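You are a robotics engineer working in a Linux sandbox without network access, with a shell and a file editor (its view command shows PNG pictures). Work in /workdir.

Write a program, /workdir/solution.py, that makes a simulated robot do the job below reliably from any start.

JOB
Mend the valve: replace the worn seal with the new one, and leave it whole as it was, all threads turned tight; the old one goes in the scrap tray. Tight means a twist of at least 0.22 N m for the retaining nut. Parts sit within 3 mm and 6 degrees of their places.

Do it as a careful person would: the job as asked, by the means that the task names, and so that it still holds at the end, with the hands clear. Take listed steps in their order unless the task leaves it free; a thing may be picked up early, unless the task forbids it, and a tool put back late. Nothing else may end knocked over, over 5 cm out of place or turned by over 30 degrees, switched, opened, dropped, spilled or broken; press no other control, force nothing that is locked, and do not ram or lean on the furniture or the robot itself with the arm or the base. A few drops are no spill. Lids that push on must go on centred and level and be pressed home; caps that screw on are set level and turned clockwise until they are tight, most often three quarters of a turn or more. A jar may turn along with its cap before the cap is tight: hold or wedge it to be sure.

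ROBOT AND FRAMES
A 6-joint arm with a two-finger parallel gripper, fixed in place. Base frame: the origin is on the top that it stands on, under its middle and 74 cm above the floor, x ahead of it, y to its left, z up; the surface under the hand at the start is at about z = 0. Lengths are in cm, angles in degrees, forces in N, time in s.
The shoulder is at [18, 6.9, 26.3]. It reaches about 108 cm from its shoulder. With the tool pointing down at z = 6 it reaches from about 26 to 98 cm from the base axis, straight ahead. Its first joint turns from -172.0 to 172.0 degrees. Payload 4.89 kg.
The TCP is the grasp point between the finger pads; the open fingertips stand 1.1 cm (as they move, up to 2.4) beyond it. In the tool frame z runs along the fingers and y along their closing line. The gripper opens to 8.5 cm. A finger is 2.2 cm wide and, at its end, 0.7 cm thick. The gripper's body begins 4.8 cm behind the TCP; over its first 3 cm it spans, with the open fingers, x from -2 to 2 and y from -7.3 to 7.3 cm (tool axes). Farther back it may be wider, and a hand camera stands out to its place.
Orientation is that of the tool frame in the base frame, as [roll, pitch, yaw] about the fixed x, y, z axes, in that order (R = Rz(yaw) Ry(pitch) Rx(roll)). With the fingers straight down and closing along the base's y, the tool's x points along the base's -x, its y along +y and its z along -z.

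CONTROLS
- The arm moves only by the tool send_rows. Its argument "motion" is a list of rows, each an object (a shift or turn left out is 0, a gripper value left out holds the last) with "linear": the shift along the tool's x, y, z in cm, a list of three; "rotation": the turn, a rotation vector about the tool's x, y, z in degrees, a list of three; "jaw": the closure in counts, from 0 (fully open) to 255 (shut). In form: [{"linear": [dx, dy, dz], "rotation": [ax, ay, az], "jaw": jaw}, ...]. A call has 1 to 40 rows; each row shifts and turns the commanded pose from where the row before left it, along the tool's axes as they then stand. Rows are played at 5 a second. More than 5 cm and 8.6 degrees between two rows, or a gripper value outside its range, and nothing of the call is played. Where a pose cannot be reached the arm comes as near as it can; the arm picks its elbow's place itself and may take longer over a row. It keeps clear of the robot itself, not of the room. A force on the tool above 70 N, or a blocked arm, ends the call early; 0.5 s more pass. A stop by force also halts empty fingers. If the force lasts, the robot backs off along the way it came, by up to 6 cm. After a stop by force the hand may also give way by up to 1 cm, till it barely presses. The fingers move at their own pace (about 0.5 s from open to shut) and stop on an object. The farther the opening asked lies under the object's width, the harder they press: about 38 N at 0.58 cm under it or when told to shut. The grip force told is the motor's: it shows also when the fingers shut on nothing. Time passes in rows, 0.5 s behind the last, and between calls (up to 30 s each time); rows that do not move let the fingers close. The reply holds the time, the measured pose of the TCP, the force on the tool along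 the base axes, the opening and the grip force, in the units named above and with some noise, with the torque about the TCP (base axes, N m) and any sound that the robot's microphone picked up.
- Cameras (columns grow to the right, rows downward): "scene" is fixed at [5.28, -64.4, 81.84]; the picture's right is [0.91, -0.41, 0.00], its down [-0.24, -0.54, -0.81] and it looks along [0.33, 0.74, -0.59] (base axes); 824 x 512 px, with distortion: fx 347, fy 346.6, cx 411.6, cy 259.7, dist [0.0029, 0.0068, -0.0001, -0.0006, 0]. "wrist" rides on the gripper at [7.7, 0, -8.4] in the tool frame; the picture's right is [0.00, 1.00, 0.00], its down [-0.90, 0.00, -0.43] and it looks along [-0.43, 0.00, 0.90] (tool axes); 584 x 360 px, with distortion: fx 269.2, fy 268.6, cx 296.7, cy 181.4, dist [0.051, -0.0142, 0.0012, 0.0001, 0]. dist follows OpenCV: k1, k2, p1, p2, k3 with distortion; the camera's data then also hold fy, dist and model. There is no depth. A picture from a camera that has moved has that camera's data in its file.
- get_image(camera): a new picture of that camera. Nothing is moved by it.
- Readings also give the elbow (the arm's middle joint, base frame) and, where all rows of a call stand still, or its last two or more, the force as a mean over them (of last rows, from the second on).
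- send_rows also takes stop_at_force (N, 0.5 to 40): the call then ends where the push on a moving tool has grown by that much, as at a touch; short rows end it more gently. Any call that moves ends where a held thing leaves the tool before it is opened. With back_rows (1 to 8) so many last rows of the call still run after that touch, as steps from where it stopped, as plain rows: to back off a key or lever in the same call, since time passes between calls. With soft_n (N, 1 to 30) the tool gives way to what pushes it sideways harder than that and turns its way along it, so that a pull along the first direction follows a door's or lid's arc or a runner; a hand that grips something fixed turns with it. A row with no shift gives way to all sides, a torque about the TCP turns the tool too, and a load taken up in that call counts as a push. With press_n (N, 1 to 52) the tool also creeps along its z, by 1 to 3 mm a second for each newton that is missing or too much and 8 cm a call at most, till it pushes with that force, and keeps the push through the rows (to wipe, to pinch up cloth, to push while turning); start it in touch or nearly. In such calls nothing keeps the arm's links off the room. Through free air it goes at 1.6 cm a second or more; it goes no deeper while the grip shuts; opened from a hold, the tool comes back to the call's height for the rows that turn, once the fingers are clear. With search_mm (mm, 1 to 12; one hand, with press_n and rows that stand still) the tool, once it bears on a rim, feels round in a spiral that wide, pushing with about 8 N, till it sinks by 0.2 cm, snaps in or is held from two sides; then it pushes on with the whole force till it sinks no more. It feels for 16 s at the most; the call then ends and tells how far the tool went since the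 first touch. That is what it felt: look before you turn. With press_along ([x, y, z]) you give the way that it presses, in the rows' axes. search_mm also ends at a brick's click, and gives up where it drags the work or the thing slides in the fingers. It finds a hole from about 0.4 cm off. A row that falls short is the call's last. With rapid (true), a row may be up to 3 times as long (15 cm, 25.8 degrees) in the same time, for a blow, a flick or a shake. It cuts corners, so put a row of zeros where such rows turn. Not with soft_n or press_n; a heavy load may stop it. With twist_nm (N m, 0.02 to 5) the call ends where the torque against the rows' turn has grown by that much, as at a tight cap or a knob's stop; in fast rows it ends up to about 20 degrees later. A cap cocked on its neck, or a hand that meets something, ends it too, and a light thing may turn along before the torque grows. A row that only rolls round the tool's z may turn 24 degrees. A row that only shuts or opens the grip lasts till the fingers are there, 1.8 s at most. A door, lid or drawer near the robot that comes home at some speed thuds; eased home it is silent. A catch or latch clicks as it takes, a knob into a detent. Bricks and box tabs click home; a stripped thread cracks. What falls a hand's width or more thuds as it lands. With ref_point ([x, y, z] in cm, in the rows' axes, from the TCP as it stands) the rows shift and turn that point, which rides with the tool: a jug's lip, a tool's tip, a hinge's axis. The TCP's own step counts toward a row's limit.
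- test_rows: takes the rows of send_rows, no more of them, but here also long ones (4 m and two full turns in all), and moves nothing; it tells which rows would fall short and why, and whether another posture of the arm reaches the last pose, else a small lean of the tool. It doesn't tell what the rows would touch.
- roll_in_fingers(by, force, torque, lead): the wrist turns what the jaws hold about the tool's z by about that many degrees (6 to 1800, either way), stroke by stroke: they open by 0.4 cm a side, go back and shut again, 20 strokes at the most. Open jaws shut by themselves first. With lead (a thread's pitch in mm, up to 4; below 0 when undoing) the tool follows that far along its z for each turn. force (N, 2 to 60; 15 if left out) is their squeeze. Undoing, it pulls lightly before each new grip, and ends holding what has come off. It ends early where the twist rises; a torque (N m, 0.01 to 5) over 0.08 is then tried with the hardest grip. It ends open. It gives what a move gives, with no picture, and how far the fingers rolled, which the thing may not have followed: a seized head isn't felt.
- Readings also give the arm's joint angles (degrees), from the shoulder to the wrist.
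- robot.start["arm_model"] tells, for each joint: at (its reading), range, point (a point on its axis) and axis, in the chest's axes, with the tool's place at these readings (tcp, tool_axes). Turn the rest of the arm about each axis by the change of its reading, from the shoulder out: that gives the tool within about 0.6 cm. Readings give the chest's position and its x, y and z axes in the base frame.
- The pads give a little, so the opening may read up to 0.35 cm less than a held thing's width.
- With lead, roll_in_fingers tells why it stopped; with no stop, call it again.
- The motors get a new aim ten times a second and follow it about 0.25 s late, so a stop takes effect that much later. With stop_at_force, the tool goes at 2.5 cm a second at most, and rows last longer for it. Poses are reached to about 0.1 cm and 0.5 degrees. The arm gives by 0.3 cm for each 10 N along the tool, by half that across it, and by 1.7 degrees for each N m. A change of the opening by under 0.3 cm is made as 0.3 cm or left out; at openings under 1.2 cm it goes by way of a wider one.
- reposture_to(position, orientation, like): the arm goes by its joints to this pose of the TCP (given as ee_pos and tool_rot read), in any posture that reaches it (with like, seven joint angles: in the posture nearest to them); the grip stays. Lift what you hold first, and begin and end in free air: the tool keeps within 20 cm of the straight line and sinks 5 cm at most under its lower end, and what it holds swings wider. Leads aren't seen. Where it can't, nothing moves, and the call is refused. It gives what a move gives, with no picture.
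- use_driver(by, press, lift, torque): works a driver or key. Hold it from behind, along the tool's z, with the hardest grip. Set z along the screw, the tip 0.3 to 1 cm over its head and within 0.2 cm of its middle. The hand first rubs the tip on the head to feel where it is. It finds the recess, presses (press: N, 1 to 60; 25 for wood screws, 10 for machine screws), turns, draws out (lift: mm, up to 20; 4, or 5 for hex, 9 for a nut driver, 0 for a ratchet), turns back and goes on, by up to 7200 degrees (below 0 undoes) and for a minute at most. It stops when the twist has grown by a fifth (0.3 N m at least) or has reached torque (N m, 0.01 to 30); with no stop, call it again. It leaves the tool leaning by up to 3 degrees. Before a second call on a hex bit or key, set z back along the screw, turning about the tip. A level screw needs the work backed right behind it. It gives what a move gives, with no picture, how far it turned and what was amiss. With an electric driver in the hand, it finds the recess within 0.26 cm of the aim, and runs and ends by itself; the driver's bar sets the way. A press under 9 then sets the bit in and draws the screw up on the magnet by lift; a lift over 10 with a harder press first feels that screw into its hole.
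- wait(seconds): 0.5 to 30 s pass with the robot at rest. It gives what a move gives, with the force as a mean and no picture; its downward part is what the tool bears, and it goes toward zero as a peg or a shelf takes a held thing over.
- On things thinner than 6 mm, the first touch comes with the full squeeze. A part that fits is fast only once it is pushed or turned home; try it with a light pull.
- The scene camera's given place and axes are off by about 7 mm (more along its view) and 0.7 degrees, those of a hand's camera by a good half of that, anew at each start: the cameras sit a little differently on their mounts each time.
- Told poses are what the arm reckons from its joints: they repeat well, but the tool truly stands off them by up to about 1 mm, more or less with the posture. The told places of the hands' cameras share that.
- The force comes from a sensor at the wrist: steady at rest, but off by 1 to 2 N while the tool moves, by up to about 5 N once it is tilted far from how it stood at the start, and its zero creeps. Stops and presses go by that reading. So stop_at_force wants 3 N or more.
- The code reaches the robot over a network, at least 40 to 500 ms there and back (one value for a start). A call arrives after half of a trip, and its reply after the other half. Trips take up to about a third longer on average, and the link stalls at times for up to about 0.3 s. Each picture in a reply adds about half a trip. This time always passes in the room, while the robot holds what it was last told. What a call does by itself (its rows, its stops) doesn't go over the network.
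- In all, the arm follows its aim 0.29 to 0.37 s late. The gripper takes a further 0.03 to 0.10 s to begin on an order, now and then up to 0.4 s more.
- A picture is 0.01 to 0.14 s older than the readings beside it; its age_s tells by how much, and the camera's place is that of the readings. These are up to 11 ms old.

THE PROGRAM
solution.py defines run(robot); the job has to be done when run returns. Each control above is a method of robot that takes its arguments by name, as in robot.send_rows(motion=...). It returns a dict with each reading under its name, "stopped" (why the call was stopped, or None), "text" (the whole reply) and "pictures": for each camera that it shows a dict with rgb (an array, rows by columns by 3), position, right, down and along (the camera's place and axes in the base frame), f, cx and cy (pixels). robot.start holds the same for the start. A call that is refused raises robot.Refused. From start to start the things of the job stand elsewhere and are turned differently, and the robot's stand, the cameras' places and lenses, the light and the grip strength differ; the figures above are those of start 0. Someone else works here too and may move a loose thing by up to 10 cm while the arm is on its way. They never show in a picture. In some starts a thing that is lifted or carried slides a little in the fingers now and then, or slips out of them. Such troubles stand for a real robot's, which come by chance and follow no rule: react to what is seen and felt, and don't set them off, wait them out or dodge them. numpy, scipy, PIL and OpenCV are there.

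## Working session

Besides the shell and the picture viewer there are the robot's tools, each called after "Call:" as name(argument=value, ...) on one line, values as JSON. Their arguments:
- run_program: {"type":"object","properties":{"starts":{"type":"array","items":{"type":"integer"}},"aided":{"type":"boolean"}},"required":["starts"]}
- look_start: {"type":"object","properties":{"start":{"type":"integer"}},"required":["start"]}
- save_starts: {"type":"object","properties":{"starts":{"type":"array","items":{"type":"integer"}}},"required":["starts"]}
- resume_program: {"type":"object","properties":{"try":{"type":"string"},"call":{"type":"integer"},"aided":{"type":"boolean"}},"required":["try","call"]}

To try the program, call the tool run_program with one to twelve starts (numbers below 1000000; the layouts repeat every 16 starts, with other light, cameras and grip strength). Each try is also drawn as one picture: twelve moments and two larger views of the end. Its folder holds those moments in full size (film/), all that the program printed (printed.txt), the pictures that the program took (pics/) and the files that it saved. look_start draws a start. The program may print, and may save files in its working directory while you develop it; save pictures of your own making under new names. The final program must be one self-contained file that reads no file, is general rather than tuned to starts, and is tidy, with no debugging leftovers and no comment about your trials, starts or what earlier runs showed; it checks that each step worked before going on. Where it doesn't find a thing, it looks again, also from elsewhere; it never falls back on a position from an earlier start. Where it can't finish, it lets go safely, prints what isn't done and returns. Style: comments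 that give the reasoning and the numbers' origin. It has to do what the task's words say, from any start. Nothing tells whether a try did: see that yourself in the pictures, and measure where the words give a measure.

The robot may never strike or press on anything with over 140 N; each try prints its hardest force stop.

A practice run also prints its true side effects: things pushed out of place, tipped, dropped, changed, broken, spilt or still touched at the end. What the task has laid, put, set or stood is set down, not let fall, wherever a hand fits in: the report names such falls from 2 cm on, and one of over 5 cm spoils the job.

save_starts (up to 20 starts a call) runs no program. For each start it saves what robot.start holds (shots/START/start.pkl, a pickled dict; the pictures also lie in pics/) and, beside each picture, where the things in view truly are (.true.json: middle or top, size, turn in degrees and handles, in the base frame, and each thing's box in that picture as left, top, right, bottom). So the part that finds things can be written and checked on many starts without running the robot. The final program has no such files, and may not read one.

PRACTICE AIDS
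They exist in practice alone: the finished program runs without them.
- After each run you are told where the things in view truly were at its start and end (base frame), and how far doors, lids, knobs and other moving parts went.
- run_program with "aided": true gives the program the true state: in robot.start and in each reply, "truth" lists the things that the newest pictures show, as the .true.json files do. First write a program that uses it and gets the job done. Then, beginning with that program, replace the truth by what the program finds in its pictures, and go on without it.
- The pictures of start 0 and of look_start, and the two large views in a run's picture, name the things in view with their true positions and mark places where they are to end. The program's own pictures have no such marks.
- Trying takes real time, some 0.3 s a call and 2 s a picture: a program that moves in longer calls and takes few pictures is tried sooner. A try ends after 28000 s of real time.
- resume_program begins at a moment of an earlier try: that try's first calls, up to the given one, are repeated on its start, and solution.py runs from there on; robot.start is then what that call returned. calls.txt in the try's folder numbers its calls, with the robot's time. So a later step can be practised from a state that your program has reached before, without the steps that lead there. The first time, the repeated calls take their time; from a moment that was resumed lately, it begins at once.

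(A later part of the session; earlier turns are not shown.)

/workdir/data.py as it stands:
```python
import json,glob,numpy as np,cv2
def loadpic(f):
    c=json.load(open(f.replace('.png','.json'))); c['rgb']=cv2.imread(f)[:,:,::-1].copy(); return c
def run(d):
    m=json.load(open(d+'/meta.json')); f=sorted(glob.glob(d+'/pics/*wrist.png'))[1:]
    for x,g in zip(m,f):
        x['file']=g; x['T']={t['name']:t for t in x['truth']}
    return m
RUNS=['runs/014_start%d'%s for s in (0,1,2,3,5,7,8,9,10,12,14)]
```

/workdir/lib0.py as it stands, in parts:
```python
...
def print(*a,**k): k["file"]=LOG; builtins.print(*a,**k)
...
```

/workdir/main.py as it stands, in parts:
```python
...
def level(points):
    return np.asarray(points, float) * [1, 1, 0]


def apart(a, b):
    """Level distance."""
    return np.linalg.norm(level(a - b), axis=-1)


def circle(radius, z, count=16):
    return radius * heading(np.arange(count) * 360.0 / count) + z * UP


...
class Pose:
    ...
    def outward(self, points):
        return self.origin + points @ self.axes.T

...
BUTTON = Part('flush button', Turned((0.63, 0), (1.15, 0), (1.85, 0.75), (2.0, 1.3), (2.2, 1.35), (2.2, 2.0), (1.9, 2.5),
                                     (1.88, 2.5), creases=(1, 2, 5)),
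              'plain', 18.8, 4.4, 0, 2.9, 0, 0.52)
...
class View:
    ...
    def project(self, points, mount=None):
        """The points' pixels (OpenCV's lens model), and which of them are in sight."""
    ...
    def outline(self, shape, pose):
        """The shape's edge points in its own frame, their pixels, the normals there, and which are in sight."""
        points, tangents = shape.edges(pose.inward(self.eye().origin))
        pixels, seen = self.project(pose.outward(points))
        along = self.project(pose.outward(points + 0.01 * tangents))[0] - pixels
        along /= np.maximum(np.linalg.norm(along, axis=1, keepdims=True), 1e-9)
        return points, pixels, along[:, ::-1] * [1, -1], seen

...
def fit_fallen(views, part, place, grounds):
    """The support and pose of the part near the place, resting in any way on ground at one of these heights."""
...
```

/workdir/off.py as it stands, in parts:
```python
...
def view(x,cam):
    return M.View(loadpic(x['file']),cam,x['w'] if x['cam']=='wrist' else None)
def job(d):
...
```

```bash
cd /workdir; cat > t30.py <<'E'
from off import *
ims=[]
def crop(x,j,part,z):
    v=view(x,j.arm.camera); im=cv2.imread(x['file']); p=v.project((j.table.valve+z*M.UP)[None])[0][0].astype(int)
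    im=cv2.copyMakeBorder(im,70,70,70,70,0); return cv2.resize(im[p[1]:p[1]+140,p[0]:p[0]+140],(420,420),interpolation=cv2.INTER_CUBIC)
j,m,_=job('runs/036_start76'); xs=[x for x in m if x['part']=='retaining nut' and x['who'][0]=='side_view']
ims+=[crop(x,j,M.NUT,16) for x in xs[:3]]
j,m,_=job('runs/036_start71'); xs=[x for x in m if x['part']=='new seal' and x['who'][0]=='side_view']
ims+=[crop(x,j,M.NUT,17) for x in xs[:3]]
cv2.imwrite('tmp.png',np.vstack([np.hstack(ims[:3]),np.hstack(ims[3:])]))
E
python3 t30.py
cat > t31.py <<'E'
import glob,re,numpy as np,json
for d in sorted(glob.glob('runs/0[23]*_start*')):
    try: L=open(d+'/log.txt').read().split('\n')
    except: continue
    v=[l for l in L if l.startswith('## valve')]
    if not v: continue
    n=re.findall(r'\[([^\[\]]*)\]',v[0]); ve=np.array(eval(n[0]))[:2]
    try: vt=np.array(eval(n[1]))[:2]
    except: continue
    for i,l in enumerate(L):
        if l.startswith('## hold new seal'): h=l
        if 'slide_on_seal/jaws' in l:
            a,b=L[i-2],L[i-1]
            try:
                g=lambda s:[np.array(eval(x)) for x in re.findall(r'\[([-\d., ]*)\]',s)]
                ee,F,rel=g(a)[:3]; ee2,F2,rel2=g(b)[:3]; tilt=int(re.search(r'\], (\d+)\)',b).group(1)); t0=int(re.search(r'\], (\d+)\)',a).group(1))
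                k=[x for x in L[i:i+8] if 'put_on/go' in x][0]; hd=(ee-g(k)[0])[:2]; hd/=np.linalg.norm(hd); sd=np.array([-hd[1],hd[0]])
                he=g(h)[0][:2]; off=(ve-vt)-he
                print(d[5:].ljust(14),'valve err %5.2f %5.2f'%((ve-vt)@hd,(ve-vt)@sd),'hold err %5.2f %5.2f'%(he@hd,he@sd),'off %5.2f %5.2f'%(off@hd,off@sd),'ee %5.2f'%((ee[:2]-vt)@hd),'relz',rel[2],'tilt',t0,tilt,'F %5.1f %5.1f %5.1f'%((F2-F)[:2]@hd,(F2-F)[:2]@sd,(F2-F)[2]),re.search(r' w ([\d.]+)',a).group(1))
            except Exception as e: pass
E
python3 t31.py
```

```text
020_start32    valve err  0.02  0.02 hold err -0.00  0.02 off  0.02 -0.01 ee -0.85 relz -2.2 tilt 0 0 F   0.1   0.9   6.7 3.47
020_start33    valve err  0.01 -0.01 hold err  0.03 -0.02 off -0.02  0.01 ee -0.66 relz -2.2 tilt 0 0 F   0.4   1.1   6.0 3.56
020_start35    valve err -0.04  0.01 hold err  0.02  0.04 off -0.07 -0.03 ee -0.97 relz -2.2 tilt 1 4 F   3.1  -1.2   8.3 3.57
020_start37    valve err  0.00  0.01 hold err  0.00  0.00 off  0.00  0.01 ee -0.85 relz -2.2 tilt 0 3 F   1.8   1.2  11.9 3.55
020_start38    valve err -0.02 -0.12 hold err  0.06 -0.00 off -0.08 -0.12 ee -1.01 relz -2.3 tilt 1 1 F  -0.4  -1.7  10.4 3.57
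020_start39    valve err  0.07 -0.01 hold err  0.09  0.01 off -0.02 -0.02 ee -0.72 relz -2.2 tilt 0 2 F   0.2   2.6  12.1 3.49
020_start40    valve err  0.05  0.06 hold err  0.00 -0.01 off  0.05  0.07 ee -0.82 relz -2.3 tilt 0 7 F   1.5  -0.1  10.0 3.56
020_start41    valve err -0.03  0.00 hold err -0.12 -0.01 off  0.09  0.01 ee -0.95 relz -2.2 tilt 0 0 F   0.8   2.2   9.0 3.47
020_start43    valve err -0.09  0.04 hold err -0.03  0.03 off -0.06  0.01 ee -0.96 relz -2.2 tilt 0 1 F  -0.1   0.9   7.8 3.51
023_start34    valve err -0.02  0.04 hold err -0.08  0.01 off  0.07  0.03 ee -0.78 relz -2.2 tilt 0 0 F   0.9   1.8   9.0 3.55
023_start35    valve err -0.04  0.01 hold err  0.02 -0.04 off -0.06  0.05 ee -0.80 relz -2.2 tilt 0 0 F  -0.4   1.8   8.5 3.47
023_start36    valve err -0.00 -0.06 hold err -0.06  0.03 off  0.06 -0.09 ee -0.96 relz -2.2 tilt 1 1 F   1.1   4.7  14.2 3.48
023_start38    valve err -0.02 -0.12 hold err -0.11 -0.06 off  0.10 -0.06 ee -0.83 relz -2.3 tilt 1 3 F  -1.1   0.3  10.9 3.57
023_start42    valve err  0.06 -0.01 hold err -0.07  0.01 off  0.13 -0.03 ee -0.82 relz -2.1 tilt 0 1 F  -0.7  -1.0  12.7 3.61
023_start43    valve err -0.09  0.04 hold err -0.09  0.01 off  0.00  0.04 ee -0.88 relz -2.2 tilt 0 0 F  -0.1   1.2   7.5 3.55
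023_start44    valve err -0.04 -0.04 hold err -0.04  0.00 off  0.01 -0.04 ee -0.92 relz -2.2 tilt 0 5 F  -1.5   0.6  13.3 3.6
023_start45    valve err  0.01 -0.05 hold err -0.06 -0.07 off  0.07  0.02 ee -0.67 relz -2.2 tilt 0 3 F  -1.3   1.2  13.6 3.57
023_start58    valve err -0.05 -0.02 hold err  0.02 -0.10 off -0.07  0.07 ee -0.88 relz -2.3 tilt 1 4 F   2.6   1.4   9.2 3.59
028_start38    valve err -0.03 -0.11 hold err -0.07 -0.00 off  0.03 -0.10 ee -0.94 relz -2.2 tilt 0 0 F  -0.1   0.9  11.0 3.57
028_start46    valve err -0.05  0.06 hold err -0.05 -0.00 off -0.00  0.06 ee -0.89 relz -2.1 tilt 0 0 F   0.3   0.1  14.0 3.46
028_start47    valve err  0.01  0.01 hold err -0.11 -0.04 off  0.11  0.05 ee -0.70 relz -2.2 tilt 0 1 F  -3.4   2.3  14.5 3.56
028_start64    valve err  0.03  0.01 hold err -0.07 -0.04 off  0.09  0.05 ee -0.83 relz -2.2 tilt 0 0 F   0.3   1.7   8.9 3.54
028_start65    valve err -0.01  0.00 hold err -0.05 -0.06 off  0.04  0.06 ee -0.84 relz -2.2 tilt 1 10 F  -0.8   0.5  15.5 3.55
028_start66    valve err  0.02 -0.03 hold err -0.10  0.00 off  0.12 -0.04 ee -0.75 relz -2.2 tilt 0 0 F  -1.1   3.1   5.5 3.6
028_start67    valve err -0.02  0.07 hold err  0.01  0.00 off -0.02  0.07 ee -0.90 relz -2.1 tilt 0 0 F   1.1   2.0  14.0 3.46
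028_start68    valve err  0.09  0.01 hold err  0.03  0.00 off  0.06  0.01 ee -0.77 relz -2.3 tilt 1 1 F   0.1   0.5  14.9 3.56
028_start69    valve err -0.01 -0.10 hold err -0.04 -0.10 off  0.03 -0.00 ee -0.80 relz -2.1 tilt 0 1 F  -3.3   0.1  14.2 3.6
028_start70    valve err -0.00 -0.01 hold err -0.06  0.04 off  0.06 -0.06 ee -0.80 relz -2.3 tilt 0 0 F   0.3  -1.3  14.0 3.57
028_start71    valve err -0.03 -0.04 hold err -0.14 -0.01 off  0.11 -0.03 ee -0.70 relz -2.2 tilt 1 4 F  -1.0  -0.2  10.5 3.55
033_start102   valve err -0.04  0.02 hold err -0.03 -0.06 off -0.01  0.08 ee -0.79 relz -2.2 tilt 0 1 F   1.3   1.8  13.6 3.55
033_start118   valve err  0.05 -0.05 hold err -0.08 -0.05 off  0.13 -0.01 ee -0.72 relz -2.2 tilt 0 8 F  -1.3  -1.4  10.6 3.55
033_start134   valve err  0.01 -0.03 hold err -0.02  0.07 off  0.03 -0.10 ee -0.90 relz -2.2 tilt 1 2 F  -0.0   1.0  13.9 3.56
033_start74    valve err -0.01  0.03 hold err  0.04  0.07 off -0.06 -0.04 ee -0.85 relz -2.1 tilt 0 0 F  -0.2   0.4  10.8 3.48
033_start76    valve err -0.06 -0.02 hold err -0.11  0.00 off  0.05 -0.02 ee -0.94 relz -2.1 tilt 1 2 F  -1.4  -0.1  15.7 3.49
033_start77    valve err  0.08 -0.07 hold err  0.04  0.01 off  0.04 -0.08 ee -0.81 relz -2.2 tilt 0 1 F   0.9   0.8  13.5 3.54
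033_start78    valve err -0.03  0.03 hold err -0.13  0.03 off  0.10  0.00 ee -0.79 relz -2.2 tilt 1 0 F  -0.8  -2.3   6.7 3.6
033_start79    valve err  0.02  0.04 hold err -0.02  0.03 off  0.04  0.01 ee -0.72 relz -2.2 tilt 0 0 F   0.5   3.1  12.5 3.52
033_start89    valve err  0.06  0.04 hold err -0.07  0.08 off  0.14 -0.03 ee -0.77 relz -2.2 tilt 0 1 F  -0.9   3.4  10.1 3.6
033_start90    valve err  0.08 -0.05 hold err -0.04 -0.01 off  0.11 -0.05 ee -0.72 relz -2.2 tilt 0 4 F  -1.2  -0.8  12.1 3.48
034_start102   valve err  0.00 -0.04 hold err  0.08  0.00 off -0.07 -0.05 ee -0.84 relz -2.3 tilt 0 1 F  -0.9  -1.4  12.9 3.55
034_start118   valve err  0.06  0.02 hold err  0.01  0.07 off  0.05 -0.05 ee -0.76 relz -2.3 tilt 0 0 F  -1.3  -2.0   9.8 3.48
034_start64    valve err  0.03  0.01 hold err -0.09 -0.00 off  0.11  0.02 ee -0.91 relz -2.2 tilt 0 1 F   0.3   0.3   9.5 3.47
034_start66    valve err  0.02 -0.03 hold err -0.09  0.02 off  0.11 -0.05 ee -0.82 relz -2.2 tilt 0 0 F  -1.3   0.7   5.4 3.6
034_start68    valve err -0.08  0.05 hold err -0.06 -0.00 off -0.02  0.05 ee -0.88 relz -2.3 tilt 1 2 F  -0.0  -1.1  15.0 3.56
034_start69    valve err  0.10  0.00 hold err  0.06 -0.01 off  0.04  0.01 ee -0.78 relz -2.2 tilt 0 2 F   0.5  -0.3  13.7 3.52
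034_start74    valve err -0.01  0.03 hold err -0.03 -0.06 off  0.01  0.09 ee -0.82 relz -2.1 tilt 0 0 F  -1.0   0.3  10.9 3.48
034_start75    valve err  0.04  0.02 hold err -0.02 -0.06 off  0.05  0.08 ee -0.77 relz -2.2 tilt 0 0 F  -0.3   2.3  12.5 3.61
034_start77    valve err  0.10 -0.07 hold err  0.07 -0.04 off  0.03 -0.03 ee -0.83 relz -2.3 tilt 0 2 F  -0.2  -2.3  14.1 3.54
034_start78    valve err -0.03  0.03 hold err -0.06  0.00 off  0.03  0.03 ee -0.89 relz -2.2 tilt 0 0 F  -0.8  -1.6   7.1 3.6
034_start88    valve err  0.07 -0.03 hold err  0.03 -0.00 off  0.05 -0.03 ee -0.80 relz -2.2 tilt 1 0 F   1.2   1.0   7.4 3.55
036_start54    valve err  0.03  0.06 hold err -0.09  0.02 off  0.12  0.04 ee -0.71 relz -2.2 tilt 0 0 F  -0.3  -1.1  10.9 3.48
036_start65    valve err -0.01  0.01 hold err -0.05 -0.02 off  0.04  0.03 ee -0.87 relz -2.2 tilt 1 0 F   0.8   0.7  15.5 3.49
036_start67    valve err  0.02  0.06 hold err  0.02  0.01 off  0.00  0.05 ee -0.80 relz -2.1 tilt 0 0 F   1.3  -1.5  13.9 3.46
036_start68    valve err  0.10  0.01 hold err  0.16  0.07 off -0.05 -0.06 ee -0.79 relz -2.2 tilt 0 7 F   2.9   1.2  16.9 3.47
036_start68    valve err  0.10  0.03 hold err  0.00  0.00 off  0.10  0.03 ee -0.78 relz -2.5 tilt 5 6 F   0.5   0.7  14.6 3.56
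036_start70    valve err -0.00  0.01 hold err -0.03  0.04 off  0.03 -0.03 ee -0.91 relz -2.3 tilt 0 1 F   1.7   4.5  15.3 3.59
036_start71    valve err -0.03  0.03 hold err  0.20  0.02 off -0.23  0.01 ee -1.00 relz -2.5 tilt 1 18 F   1.5   2.2  19.0 3.55
036_start75    valve err  0.04 -0.02 hold err  0.01  0.02 off  0.02 -0.04 ee -0.81 relz -2.2 tilt 0 2 F   1.4   0.6  13.0 3.61
036_start76    valve err -0.07 -0.01 hold err -0.14  0.02 off  0.07 -0.03 ee -0.88 relz -2.1 tilt 0 1 F  -1.4   0.7  15.1 3.49
036_start79    valve err  0.02  0.04 hold err  0.00  0.03 off  0.01  0.01 ee -0.77 relz -2.2 tilt 1 3 F  -0.2   2.8  12.5 3.52
036_start85    valve err  0.03  0.03 hold err  0.03  0.02 off -0.00  0.01 ee -0.79 relz -2.2 tilt 0 0 F   0.4   2.5  10.5 3.6
036_start89    valve err  0.08  0.03 hold err  0.00  0.00 off  0.08  0.03 ee -0.78 relz -2.2 tilt 0 0 F   0.7  -0.4  10.2 3.48
036_start90    valve err -0.07 -0.05 hold err -0.02 -0.06 off -0.04  0.00 ee -0.93 relz -2.3 tilt 0 0 F   2.1   3.7  11.2 3.48
```

View /workdir/tmp.png

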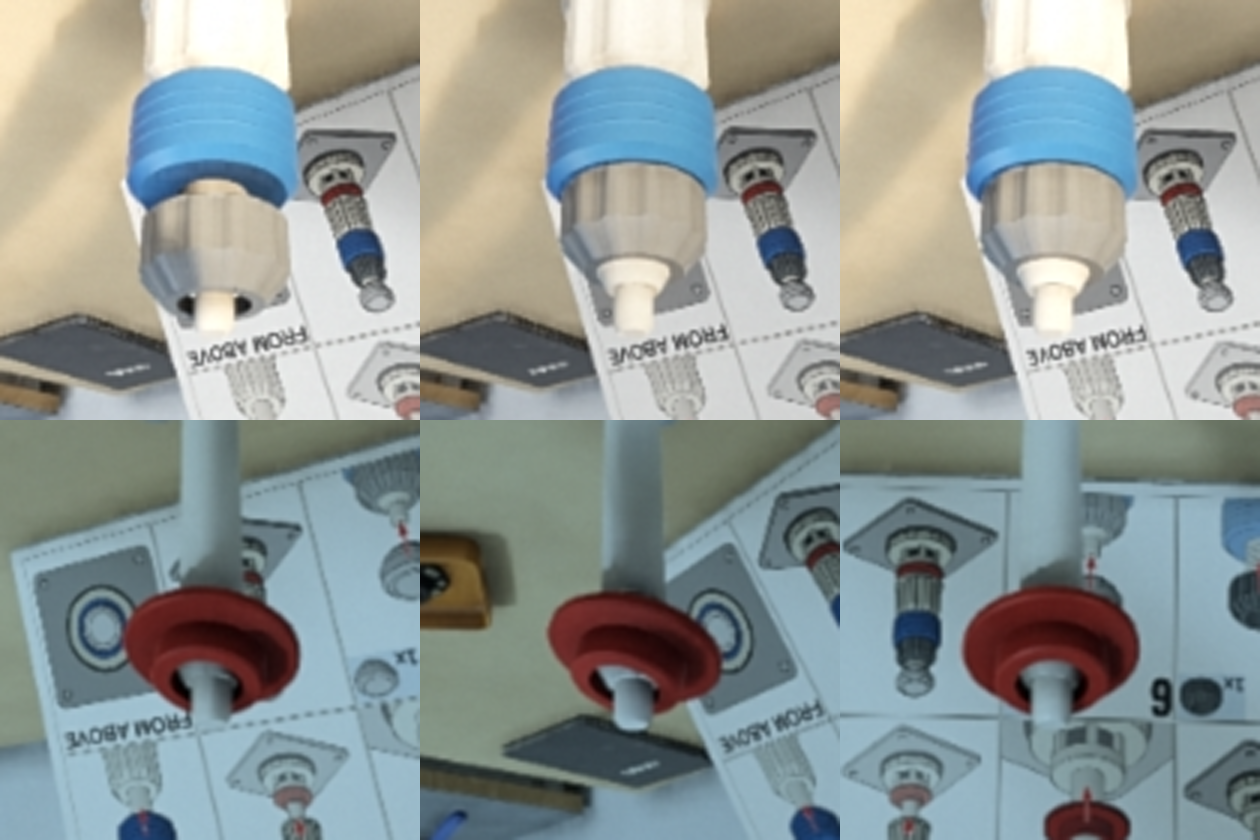

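```bash
cd /workdir; for d in 020_start40 028_start65 033_start118 023_start44 033_start90 034_start64; do echo $d; grep -A5 -B1 "slide_on_seal/jaws" runs/$d/log.txt | grep -v "put_on/go\|## yaw" | cut -c1-150;  grep "height new seal" runs/$d/log.txt | tail -1; done; echo; grep -A5 -B2 "slide_on_seal/jaws" runs/036_start68/log.txt | tail -8 | cut -c1-150; grep "height new seal" runs/036_start68/log.txt
```

```text
020_start40
162 slide_on_seal/shift 511.0 [59.84, 15.89, 19.84] F [-1.1, 1.2, 10.7] Tz -0.22 w 3.56 ([0.2, 0.9, -2.1], 7)  
163 slide_on_seal/jaws 512.6 [59.88, 15.9, 19.78] F [-3.5, 1.4, 10.4] Tz -0.23 w 3.56 ([0.1, 0.9, -2.2], 7)  
164 slide_on_seal/shift 517.5 [59.85, 15.91, 9.76] F [-1.6, 7.6, 16.1] Tz -0.21 w 3.56 ([0.1, 0.9, -2.2], 7)  
165 slide_on_seal/shift 520.8 [59.86, 15.9, 7.89] F [-0.2, 4.3, 0.9] Tz -0.24 w 3.56 ([0.1, 0.9, -2.1], 0)  stopped in row 13: the force on the tool c
166 put_on/jaws 522.8 [59.86, 15.9, 7.89] F [-1.5, 0.1, 1.2] Tz -0.2 w 5.64 ([0.1, 0.9, -2.1], 0)  
## height new seal 4.98 [5.0, 6.6]
028_start65
143 slide_on_seal/shift 459.8 [54.26, 6.61, 20.06] F [-4.1, 0.5, 17.3] Tz -0.06 w 3.55 ([0.7, 0.2, -2.2], 10)  
144 slide_on_seal/jaws 461.4 [54.26, 6.61, 20.05] F [-3.9, 0.7, 17.0] Tz -0.08 w 3.55 ([0.7, 0.2, -2.2], 10)  
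145 slide_on_seal/shift 466.2 [54.19, 6.63, 9.44] F [-1.1, -0.2, 17.1] Tz -0.06 w 3.55 ([0.8, 0.2, -2.1], 7)  
146 slide_on_seal/shift 469.5 [54.15, 6.63, 7.87] F [-1.2, 0.9, 2.3] Tz -0.17 w 3.52 ([0.9, 0.2, -2.1], 0)  stopped in row 14: the force on the tool c
147 put_on/jaws 471.1 [54.15, 6.64, 7.89] F [-2.6, 0.2, 1.5] Tz -0.11 w 5.6 ([0.9, 0.2, -2.1], 0)  
## height new seal 4.95 [5.0, 6.6]
033_start118
134 slide_on_seal/shift 462.6 [22.67, 40.13, 19.99] F [1.2, -1.5, 14.6] Tz 0.02 w 3.55 ([0.8, 0.1, -2.2], 8)  
135 slide_on_seal/jaws 464.2 [22.68, 40.13, 19.98] F [-1.4, -1.4, 14.2] Tz 0.0 w 3.55 ([0.8, 0.1, -2.2], 8)  
136 slide_on_seal/shift 468.9 [22.63, 40.14, 9.58] F [-1.4, -3.6, 17.7] Tz 0.03 w 3.55 ([0.9, 0.1, -2.2], 7)  
137 slide_on_seal/shift 472.0 [22.64, 40.11, 7.98] F [2.5, 0.2, 4.9] Tz 0.02 w 3.55 ([0.9, 0.1, -2.2], 0)  stopped in row 12: the force on the tool ch
138 put_on/jaws 473.5 [22.73, 40.16, 7.97] F [1.3, -0.8, 4.1] Tz 0.07 w 5.64 ([0.8, 0.0, -2.2], 0)  
## height new seal 4.95 [5.0, 6.6]
023_start44
163 slide_on_seal/shift 521.0 [59.16, -7.86, 20.09] F [1.2, 2.1, 14.2] Tz -0.23 w 3.6 ([0.8, -0.3, -2.1], 5)  
164 slide_on_seal/jaws 522.8 [59.16, -7.85, 20.07] F [1.4, 2.0, 14.0] Tz -0.21 w 3.6 ([0.8, -0.3, -2.1], 5)  
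165 slide_on_seal/shift 527.7 [59.16, -7.83, 9.53] F [0.8, 1.1, 14.4] Tz -0.14 w 3.6 ([0.8, -0.4, -2.0], 6)  
166 slide_on_seal/shift 531.3 [59.13, -7.82, 7.86] F [2.3, 0.4, 1.0] Tz -0.21 w 3.6 ([0.9, -0.4, -2.1], 0)  stopped in row 14: the force on the tool c
167 put_on/jaws 533.0 [59.14, -7.83, 7.87] F [2.9, 0.4, 0.3] Tz -0.18 w 5.56 ([0.9, -0.4, -2.1], 0)  
## height new seal 4.95 [5.0, 6.6]
033_start90
146 slide_on_seal/shift 439.5 [39.85, -29.75, 19.9] F [-1.5, 1.1, 11.0] Tz 0.1 w 3.48 ([0.4, -0.9, -2.2], 4)  
147 slide_on_seal/jaws 441.1 [39.85, -29.76, 19.87] F [-1.6, 0.8, 10.4] Tz 0.11 w 3.48 ([0.4, -0.8, -2.2], 4)  
148 slide_on_seal/shift 445.8 [39.83, -29.76, 9.59] F [-1.0, 0.6, 11.2] Tz 0.05 w 3.48 ([0.4, -0.7, -2.2], 4)  
149 slide_on_seal/shift 449.1 [39.79, -29.69, 7.96] F [-0.8, 0.1, -0.6] Tz 0.04 w 3.48 ([0.4, -0.8, -2.2], 0)  stopped in row 14: the force on the too
150 put_on/jaws 450.6 [39.8, -29.7, 7.98] F [-0.2, -0.3, -1.0] Tz 0.08 w 5.59 ([0.4, -0.8, -2.2], 0)  
## height new seal 5.03 [5.0, 6.6]
034_start64
147 slide_on_seal/shift 460.8 [53.41, -23.8, 19.62] F [-0.3, 3.1, 8.4] Tz -0.22 w 3.47 ([0.9, 0.3, -2.2], 1)  
148 slide_on_seal/jaws 462.3 [53.4, -23.8, 19.6] F [-0.5, 3.0, 8.0] Tz -0.24 w 3.47 ([0.9, 0.3, -2.2], 1)  
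149 slide_on_seal/shift 466.9 [53.35, -23.82, 9.5] F [4.0, 4.1, 8.3] Tz -0.25 w 3.47 ([0.9, 0.3, -2.2], 1)  
150 slide_on_seal/shift 470.1 [53.37, -23.83, 7.99] F [0.2, 3.2, 0.7] Tz -0.28 w 3.47 ([0.9, 0.3, -2.2], 0)  stopped in row 13: the force on the tool 
151 put_on/jaws 471.7 [53.27, -23.86, 7.97] F [-0.2, 2.7, -0.7] Tz -0.26 w 5.61 ([1.0, 0.4, -2.2], 0)  
## height new seal 5.04 [5.0, 6.7]

197 lower_to/shift 568.2 [49.95, -3.98, 21.92] F [0.6, -0.2, -1.8] Tz 0.09 w 3.56 ([0.0, 0.8, -2.5], 5)  
198 slide_on_seal/shift 572.1 [50.0, -4.07, 19.68] F [-0.1, 0.3, 12.8] Tz 0.06 w 3.56 ([0.0, 0.9, -2.5], 6)  
199 slide_on_seal/jaws 573.6 [50.0, -4.07, 19.67] F [0.0, 0.2, 12.7] Tz 0.09 w 3.56 ([0.0, 0.9, -2.5], 6)  
200 slide_on_seal/shift 578.2 [50.0, -4.03, 9.64] F [-0.4, 0.4, 12.8] Tz 0.15 w 3.56 ([0.0, 0.8, -2.5], 6)  
201 slide_on_seal/shift 581.3 [49.99, -4.0, 8.2] F [0.0, -0.4, -1.6] Tz 0.15 w 3.56 ([0.0, 0.8, -2.4], 0)  stopped in row 11: the force on the tool ch
202 put_on/jaws 583.0 [49.99, -3.99, 8.21] F [0.4, 0.3, -2.2] Tz 0.07 w 5.64 ([0.0, 0.8, -2.4], 0)  
203 put_on/go 584.9 [50.09, -8.9, 11.24] F [0.5, 0.1, -2.4] Tz 0.08 w 5.64   
## yaw 75 crowd 0.0
## height new seal 5.35 [4.9, 7.2]
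## height new seal 5.36 [4.9, 7.2]
## height new seal 5.1 [5.0, 6.6]
```

```bash
cd /workdir; n=$(grep -n "PRINT flush button: it slipped" runs/036_start54/log.txt | head -1 | cut -d: -f1); sed -n "$((n-3)),+1200p" runs/036_start54/log.txt | grep "PRINT\|## right\|## locate\|## fallen\|grip/jaws\|=====\|## newc\|left the\|stopped in" | cut -c1-210 | head -90
```

```text
40 hover/carry 63.3 [37.44, 34.22, 11.91] F [0.2, 0.5, 0.7] Tz 0.03 w 0.0 ([6.8, 12.9, -10.6], 178)  stopped in row 14: the held thing left the tool; t
PRINT flush button: it slipped out of the fingers; trying again
## newcomers [[44.0, 47.0, 0.0], [26.0, 45.0, 0.0], [48.0, 49.0, 0.0], [37.0, 8.0, 0.0], [46.0, 13.0, 0.0], [29.0, 37.0, 0.0]] [44.2, 46.8, 1.3]
## fallen flush button 3 [44.0, 47.0, 0.0] 0.77 ([-0.07, 0.02, -0.15], 'lean', 180.0, 180)
## locate flush button [44.13, 46.82, 2.4] ([-0.07, 0.02, -0.15], 'lean', 180.0, 180)
## righting [43.84, 46.33, 2.55] turned 9 tilt 30 -> -60 goal -90 cost 2.7
84 grip/jaws 153.3 [43.87, 46.33, 2.65] F [-0.9, -1.1, 3.2] Tz -0.02 w 4.32   
93 set_down/shift 168.8 [44.58, 41.38, 2.76] F [1.4, 2.4, 4.2] Tz 0.35 w 4.32 ([-1.1, 0.8, -0.6], 90)  stopped in row 13: the force on the tool changed b
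## fallen flush button 3 [43.0, 42.0, 0.0] 0.52 ([-0.13, 0.24, -0.44], 'lean', 165.0, 90)
## newcomers [[43.0, 43.0, 0.0], [28.0, 37.0, 0.0], [18.0, 106.0, 0.0], [27.0, 44.0, 0.0], [78.0, 49.0, 0.0], [21.0, 97.0, 0.0]] [43.6, 42.4, 2.1]
## fallen flush button 3 [43.0, 43.0, 0.0] 0.49 ([-0.6, 0.31, 0.14], 'lean', 125.0, 90)
## fallen flush button 2 [28.0, 37.0, 0.0] 0.57 ([-18.02, -4.64, 0.16], 'lean', 87.0, 90)
## fallen flush button 3 [18.0, 106.0, 0.0] 0.27 ([-25.62, 65.97, 0.09], 'lean', 84.0, 90)
## fallen flush button 2 [27.0, 44.0, 0.0] 0.53 ([-18.55, -0.02, 0.09], 'lean', 82.0, 90)
## fallen flush button 3 [78.0, 49.0, 0.0] 0.23 ([33.94, 4.09, 0.11], 'lean', 87.0, 90)
## fallen flush button 3 [21.0, 97.0, 0.0] 0 None
## newcomers [[43.0, 42.0, 0.0], [28.0, 37.0, 0.0], [26.0, 45.0, 0.0]] [43.6, 42.4, 2.1]
## fallen flush button 3 [43.0, 42.0, 0.0] 0.5 ([-0.21, 0.29, -0.42], 'lean', 160.0, 90)
## fallen flush button 2 [28.0, 37.0, 0.0] 0.56 ([-18.06, -4.65, 0.13], 'lean', 87.0, 90)
## fallen flush button 2 [26.0, 45.0, 0.0] 0.65 ([-19.23, 0.81, 0.11], 'lean', 82.0, 90)
## locate flush button [43.76, 42.48, 2.87] ([-0.13, 0.24, -0.44], 'lean', 165.0, 90)
## righting [43.69, 41.87, 2.61] turned 58 tilt 45 -> -56 goal -90 cost 0.0
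234 grip/jaws 465.1 [43.61, 41.81, 2.59] F [-0.4, -0.2, 2.6] Tz -0.06 w 4.0   
243 set_down/shift 483.1 [44.36, 41.52, 2.7] F [0.7, 2.5, 3.7] Tz 0.27 w 4.0 ([-0.6, 0.2, -0.5], 142)  stopped in row 13: the force on the tool changed b
## fallen flush button 3 [43.0, 42.0, 0.0] 0.76 ([-0.04, -0.02, -0.12], 'lean', 180.0, 180)
## locate flush button [44.16, 42.68, 2.43] ([-0.04, -0.02, -0.12], 'lean', 180.0, 180)
## righting [44.16, 42.11, 2.58] turned 42 tilt 30 -> -60 goal -90 cost 0.1
261 grip/jaws 523.2 [44.13, 42.12, 2.61] F [-1.4, -1.0, 2.9] Tz -0.09 w 0.0   
PRINT flush button: the fingers did not close on it; trying again
## fallen flush button 3 [44.0, 43.0, 0.0] 0 None
## newcomers [[39.0, 46.0, 0.0], [26.0, 45.0, 0.0], [28.0, 37.0, 0.0]] [39.5, 46.3, 1.3]
## fallen flush button 3 [39.0, 46.0, 0.0] 0.78 ([0.01, -0.04, -0.11], 'lean', 180.0, 180)
## locate flush button [39.51, 46.26, 2.44] ([0.01, -0.04, -0.11], 'lean', 180.0, 180)
## righting [39.8, 45.77, 2.59] turned 66 tilt 30 -> -60 goal -90 cost 0.2
314 grip/jaws 631.7 [39.82, 45.73, 2.55] F [-0.8, 0.0, 2.0] Tz -0.07 w 4.35   
323 set_down/shift 650.4 [42.2, 43.11, 2.82] F [-0.1, 1.6, 4.6] Tz 0.09 w 4.35 ([-0.7, 1.1, -0.6], 90)  stopped in row 13: the force on the tool changed b
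## fallen flush button 3 [41.0, 44.0, 0.0] 0.5 ([-0.57, 0.41, 0.19], 'lean', 77.0, 90)
## newcomers [[41.0, 44.0, 0.0], [85.0, 82.0, 0.0], [81.0, 85.0, 0.0], [18.0, -11.0, 0.0], [21.0, -7.0, 0.0], [26.0, -3.0, 0.0]] [41.2, 44.0, 2.1]
## fallen flush button 3 [41.0, 44.0, 0.0] 0.49 ([-0.18, 0.59, 0.2], 'lean', 126.0, 90)
## fallen flush button 3 [85.0, 82.0, 0.0] 0.42 ([45.51, 37.48, 0.1], 'lean', 90.0, 90)
## fallen flush button 3 [81.0, 85.0, 0.0] 0.28 ([42.13, 39.35, 0.15], 'lean', 89.0, 90)
## fallen flush button 3 [18.0, -11.0, 0.0] 0 None
## fallen flush button 3 [21.0, -7.0, 0.0] 0 None
## fallen flush button 3 [26.0, -3.0, 0.0] 0.23 ([-12.83, -48.03, -0.81], 'lean', 0.0, 90)
## newcomers [[41.0, 44.0, 0.0], [26.0, 45.0, 0.0], [28.0, 38.0, 0.0], [37.0, 8.0, 0.0], [46.0, 13.0, 0.0], [41.0, 12.0, 0.0]] [41.2, 44.0, 2.1]
## fallen flush button 3 [41.0, 44.0, 0.0] 0.47 ([-0.45, 0.61, 0.14], 'lean', 121.0, 90)
## fallen flush button 2 [26.0, 45.0, 0.0] 0.61 ([-16.85, -0.82, 0.08], 'lean', 82.0, 90)
## fallen flush button 2 [28.0, 38.0, 0.0] 0.5 ([-15.74, -6.3, 0.82], 'lean', 76.0, 90)
## fallen flush button 3 [37.0, 8.0, 0.0] 0.22 ([-3.82, -37.26, 0.09], 'lean', 75.0, 90)
## fallen flush button 3 [46.0, 13.0, 0.0] 0.31 ([4.3, -29.19, -0.05], 'lean', 72.0, 90)
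## fallen flush button 3 [41.0, 12.0, 0.0] 0.28 ([2.13, -31.29, 0.03], 'lean', 74.0, 90)
## locate flush button [40.28, 43.24, 2.01] ([-0.57, 0.41, 0.19], 'lean', 77.0, 90)
## righting [40.63, 44.41, 3.42] turned 21 tilt 0 -> -13 goal 90 cost 0.1
491 grip/jaws 1010.9 [40.61, 44.53, 3.35] F [-0.9, -0.1, 1.5] Tz 0.01 w 3.8   
PRINT flush button: the fingers did not close on it; trying again
## fallen flush button 3 [41.0, 44.0, 0.0] 0.47 ([-0.64, 0.43, 0.08], 'lean', 77.0, 90)
## newcomers [[40.0, 44.0, 0.0], [25.0, 45.0, 0.0], [28.0, 37.0, 0.0]] [40.8, 44.1, 2.1]
## fallen flush button 3 [40.0, 44.0, 0.0] 0.49 ([-0.44, 0.27, 0.04], 'lean', 79.0, 90)
## fallen flush button 2 [25.0, 45.0, 0.0] 0.65 ([-16.41, -0.91, 0.09], 'lean', 82.0, 90)
## fallen flush button 2 [28.0, 37.0, 0.0] 0.56 ([-15.26, -6.35, 0.16], 'lean', 87.0, 90)
## newcomers [[52.0, 53.0, 0.0], [40.0, 44.0, 0.0], [79.0, 89.0, 0.0], [77.0, 97.0, 0.0], [48.0, 53.0, 0.0], [38.0, 9.0, 0.0]] [40.8, 44.1, 2.1]
## fallen flush button 3 [52.0, 53.0, 0.0] 0 None
## fallen flush button 3 [40.0, 44.0, 0.0] 0.5 ([-0.5, 0.42, 0.03], 'lean', 78.0, 90)
## fallen flush button 3 [79.0, 89.0, 0.0] 0.36 ([39.93, 46.36, 0.04], 'lean', 83.0, 90)
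## fallen flush button 3 [77.0, 97.0, 0.0] 0 None
## fallen flush button 3 [48.0, 53.0, 0.0] 0.34 ([5.34, 6.54, 0.25], 'lean', 78.0, 90)
## fallen flush button 3 [38.0, 9.0, 0.0] 0.21 ([-3.45, -37.41, 0.07], 'lean', 72.0, 90)
## locate flush button [40.0, 43.33, 1.86] ([-0.5, 0.42, 0.03], 'lean', 78.0, 90)
## righting [40.34, 44.67, 3.35] turned -157 tilt 0 -> -63 goal -15 cost 5.3
637 grip/jaws 1333.1 [40.33, 44.67, 3.25] F [-0.8, -0.8, 1.3] Tz 0.03 w 3.83   
PRINT flush button: the fingers did not close on it; trying again
## fallen flush button 3 [40.0, 45.0, 0.0] 0.49 ([-0.58, 0.44, 0.15], 'lean', 78.0, 90)
## newcomers [[40.0, 44.0, 0.0], [28.0, 38.0, 0.0], [26.0, 45.0, 0.0], [25.0, 35.0, 0.0], [-25.0, 56.0, 0.0], [-21.0, 53.0, 0.0]] [40.5, 44.2, 2.1]
## fallen flush button 3 [40.0, 44.0, 0.0] 0.48 ([-0.54, 0.42, 0.16], 'lean', 77.0, 90)
## fallen flush button 2 [28.0, 38.0, 0.0] 0.58 ([-14.94, -6.45, 0.13], 'lean', 88.0, 90)
## fallen flush button 2 [26.0, 45.0, 0.0] 0.56 ([-15.95, -1.06, 0.07], 'lean', 81.0, 90)
## fallen flush button 3 [25.0, 35.0, 0.0] 0.45 ([-15.99, -7.16, 0.21], 'lean', 84.0, 90)
## fallen flush button 3 [-25.0, 56.0, 0.0] 0.15 ([-67.52, 13.59, -0.55], 'lean', 33.0, 90)
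## fallen flush button 3 [-21.0, 53.0, 0.0] 0 None
## newcomers [[40.0, 44.0, 0.0], [28.0, 37.0, 0.0], [23.0, 87.0, 0.0], [18.0, 106.0, 0.0], [25.0, 45.0, 0.0], [75.0, 45.0, 0.0]] [40.5, 44.2, 2.1]
## fallen flush button 3 [40.0, 44.0, 0.0] 0.5 ([-0.57, 0.41, 0.18], 'lean', 77.0, 90)
## fallen flush button 2 [28.0, 37.0, 0.0] 0.57 ([-14.97, -6.46, 0.14], 'lean', 85.0, 90)
## fallen flush button 3 [23.0, 87.0, 0.0] 0 None
## fallen flush button 3 [18.0, 106.0, 0.0] 0.23 ([-23.32, 64.0, -0.54], 'lean', 18.0, 90)
## fallen flush button 2 [25.0, 45.0, 0.0] 0.61 ([-16.27, -0.96, 0.08], 'lean', 82.0, 90)
## fallen flush button 3 [75.0, 45.0, 0.0] 0.32 ([35.12, 1.04, 0.08], 'lean', 121.0, 90)
## locate flush button [39.63, 43.43, 2.0] ([-0.57, 0.41, 0.18], 'lean', 77.0, 90)
## righting [39.79, 44.06, 3.26] turned 23 tilt 30 -> 17 goal 90 cost 0.4
811 grip/jaws 1722.4 [39.73, 44.1, 3.16] F [-1.3, -1.6, 2.8] Tz -0.03 w 3.83   
PRINT flush button: the fingers did not close on it; trying again
```

```bash
cd /workdir; cat t17.py | head -40; cat > t32.py <<'E'
from off import *
j,m,_=job('runs/036_start54')
xs=[x for x in m if x['part']=='flush button' and x['cam']=='wrist' and x['T']['flush button']['tilt']==90 and abs(x['ee'][2]-30)<0.3 and x['held'] is None and M.apart(np.array(x['ee']),np.array(x['T']['flush button']['centre']))<9]
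print(len(xs),[x['call'] for x in xs])
rows=[]
for k in (0,9):
    g=xs[k:k+3]; vs=[view(x,j.arm.camera) for x in g]; c=np.array(g[0]['T']['flush button']['centre']); print(g[0]['T']['flush button'])
    sup,pose=M.fit_fallen(vs,M.BUTTON,M.level(c),[0]); print(sup,pose.lean,pose.outward(M.BUTTON.shape.middle)-c)
    row=[]
    for x,v in zip(g,vs):
        p=v.project(c[None])[0][0].astype(int); im=cv2.imread(x['file'])[p[1]-30:p[1]+30,p[0]-30:p[0]+30]; im=cv2.resize(im,None,fx=7,fy=7,interpolation=cv2.INTER_CUBIC)
        for q in v.outline(M.BUTTON.shape,pose)[1]: cv2.circle(im,tuple(((q-p+30.5)*7).astype(int).tolist()),1,(0,0,255),-1)
        row.append(im)
    rows.append(np.hstack(row))
cv2.imwrite('tmp.png',np.vstack(rows))
E
python3 t32.py
```

```text
from ds import *
import sys,time
from multiprocessing import Pool
def f(e):
    vs,valve=views(e)
    if len(vs)<2: return ''
    tr=e['xs'][-1]['T'].get('tray')
    g=[0]+([0.7] if M.apart(e['place'],valve)<12 else [])+([0.4] if tr and M.apart(e['place'],np.array(tr['centre']))<9 else [])
    part=PARTS[e['name']]; t0=time.process_time()
    s,p=M.fit_fallen(vs,part,e['place'],g)
    out='%s %-13s %s n%d %s true %s -> %.2f'%(e['d'][5:],e['name'],e['place'][:2],len(vs),g,e['t'] and e['t']['tilt'],s)
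    if p is not None:
        m=p.outward(part.shape.middle)
        out+=' lean %d low %.2f dv %.1f'%(p.lean,part.shape.lowest(p),M.apart(m,valve))
        if e['t']: out+=' err %s'%np.round(m-e['t']['centre'],1)
        else: out+=' near %s'%e['near']
    return out+' %.0fs'%(time.process_time()-t0)
if __name__=='__main__':
    E=events('runs/02[67]_*')
    keep=[];seen=[]
    for e in E:
        if not any(e['d']==d and n==e['name'] and M.apart(e['place'],p)<2.5 for d,n,p in seen): keep.append(e); seen.append((e['d'],e['name'],e['place']))
    keep.sort(key=lambda e:(e['name'],e['t'] is None))
    for o in Pool(2).imap(f,keep):
        if o: print(o,flush=True)
53 [99, 102, 105, 129, 132, 135, 204, 207, 210, 329, 332, 335, 359, 362, 365, 434, 437, 440, 449, 502, 505, 508, 532, 535, 538, 583, 589, 592, 595, 619, 648, 651, 654, 678, 681, 684, 702, 754, 757, 760, 822, 825, 828, 852, 855, 858, 879, 882, 885, 909, 912, 915, 924]
{'name': 'flush button', 'centre': [43.6, 42.4, 2.1], 'size': [4.4, 4.4, 2.5], 'yaw': -128.0, 'tilt': 90, 'foot_top_z': [-0.6, 4.8]}
0.519605159901032 165.2525056574743 [-0.11589479  0.23907017 -0.43316936]
{'name': 'flush button', 'centre': [41.2, 44.0, 2.1], 'size': [4.4, 4.4, 2.5], 'yaw': -145.0, 'tilt': 90, 'foot_top_z': [-1.0, 5.2]}
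0.4954327530394264 76.96888387841825 [-0.57008093  0.41241101  0.18326052]
```

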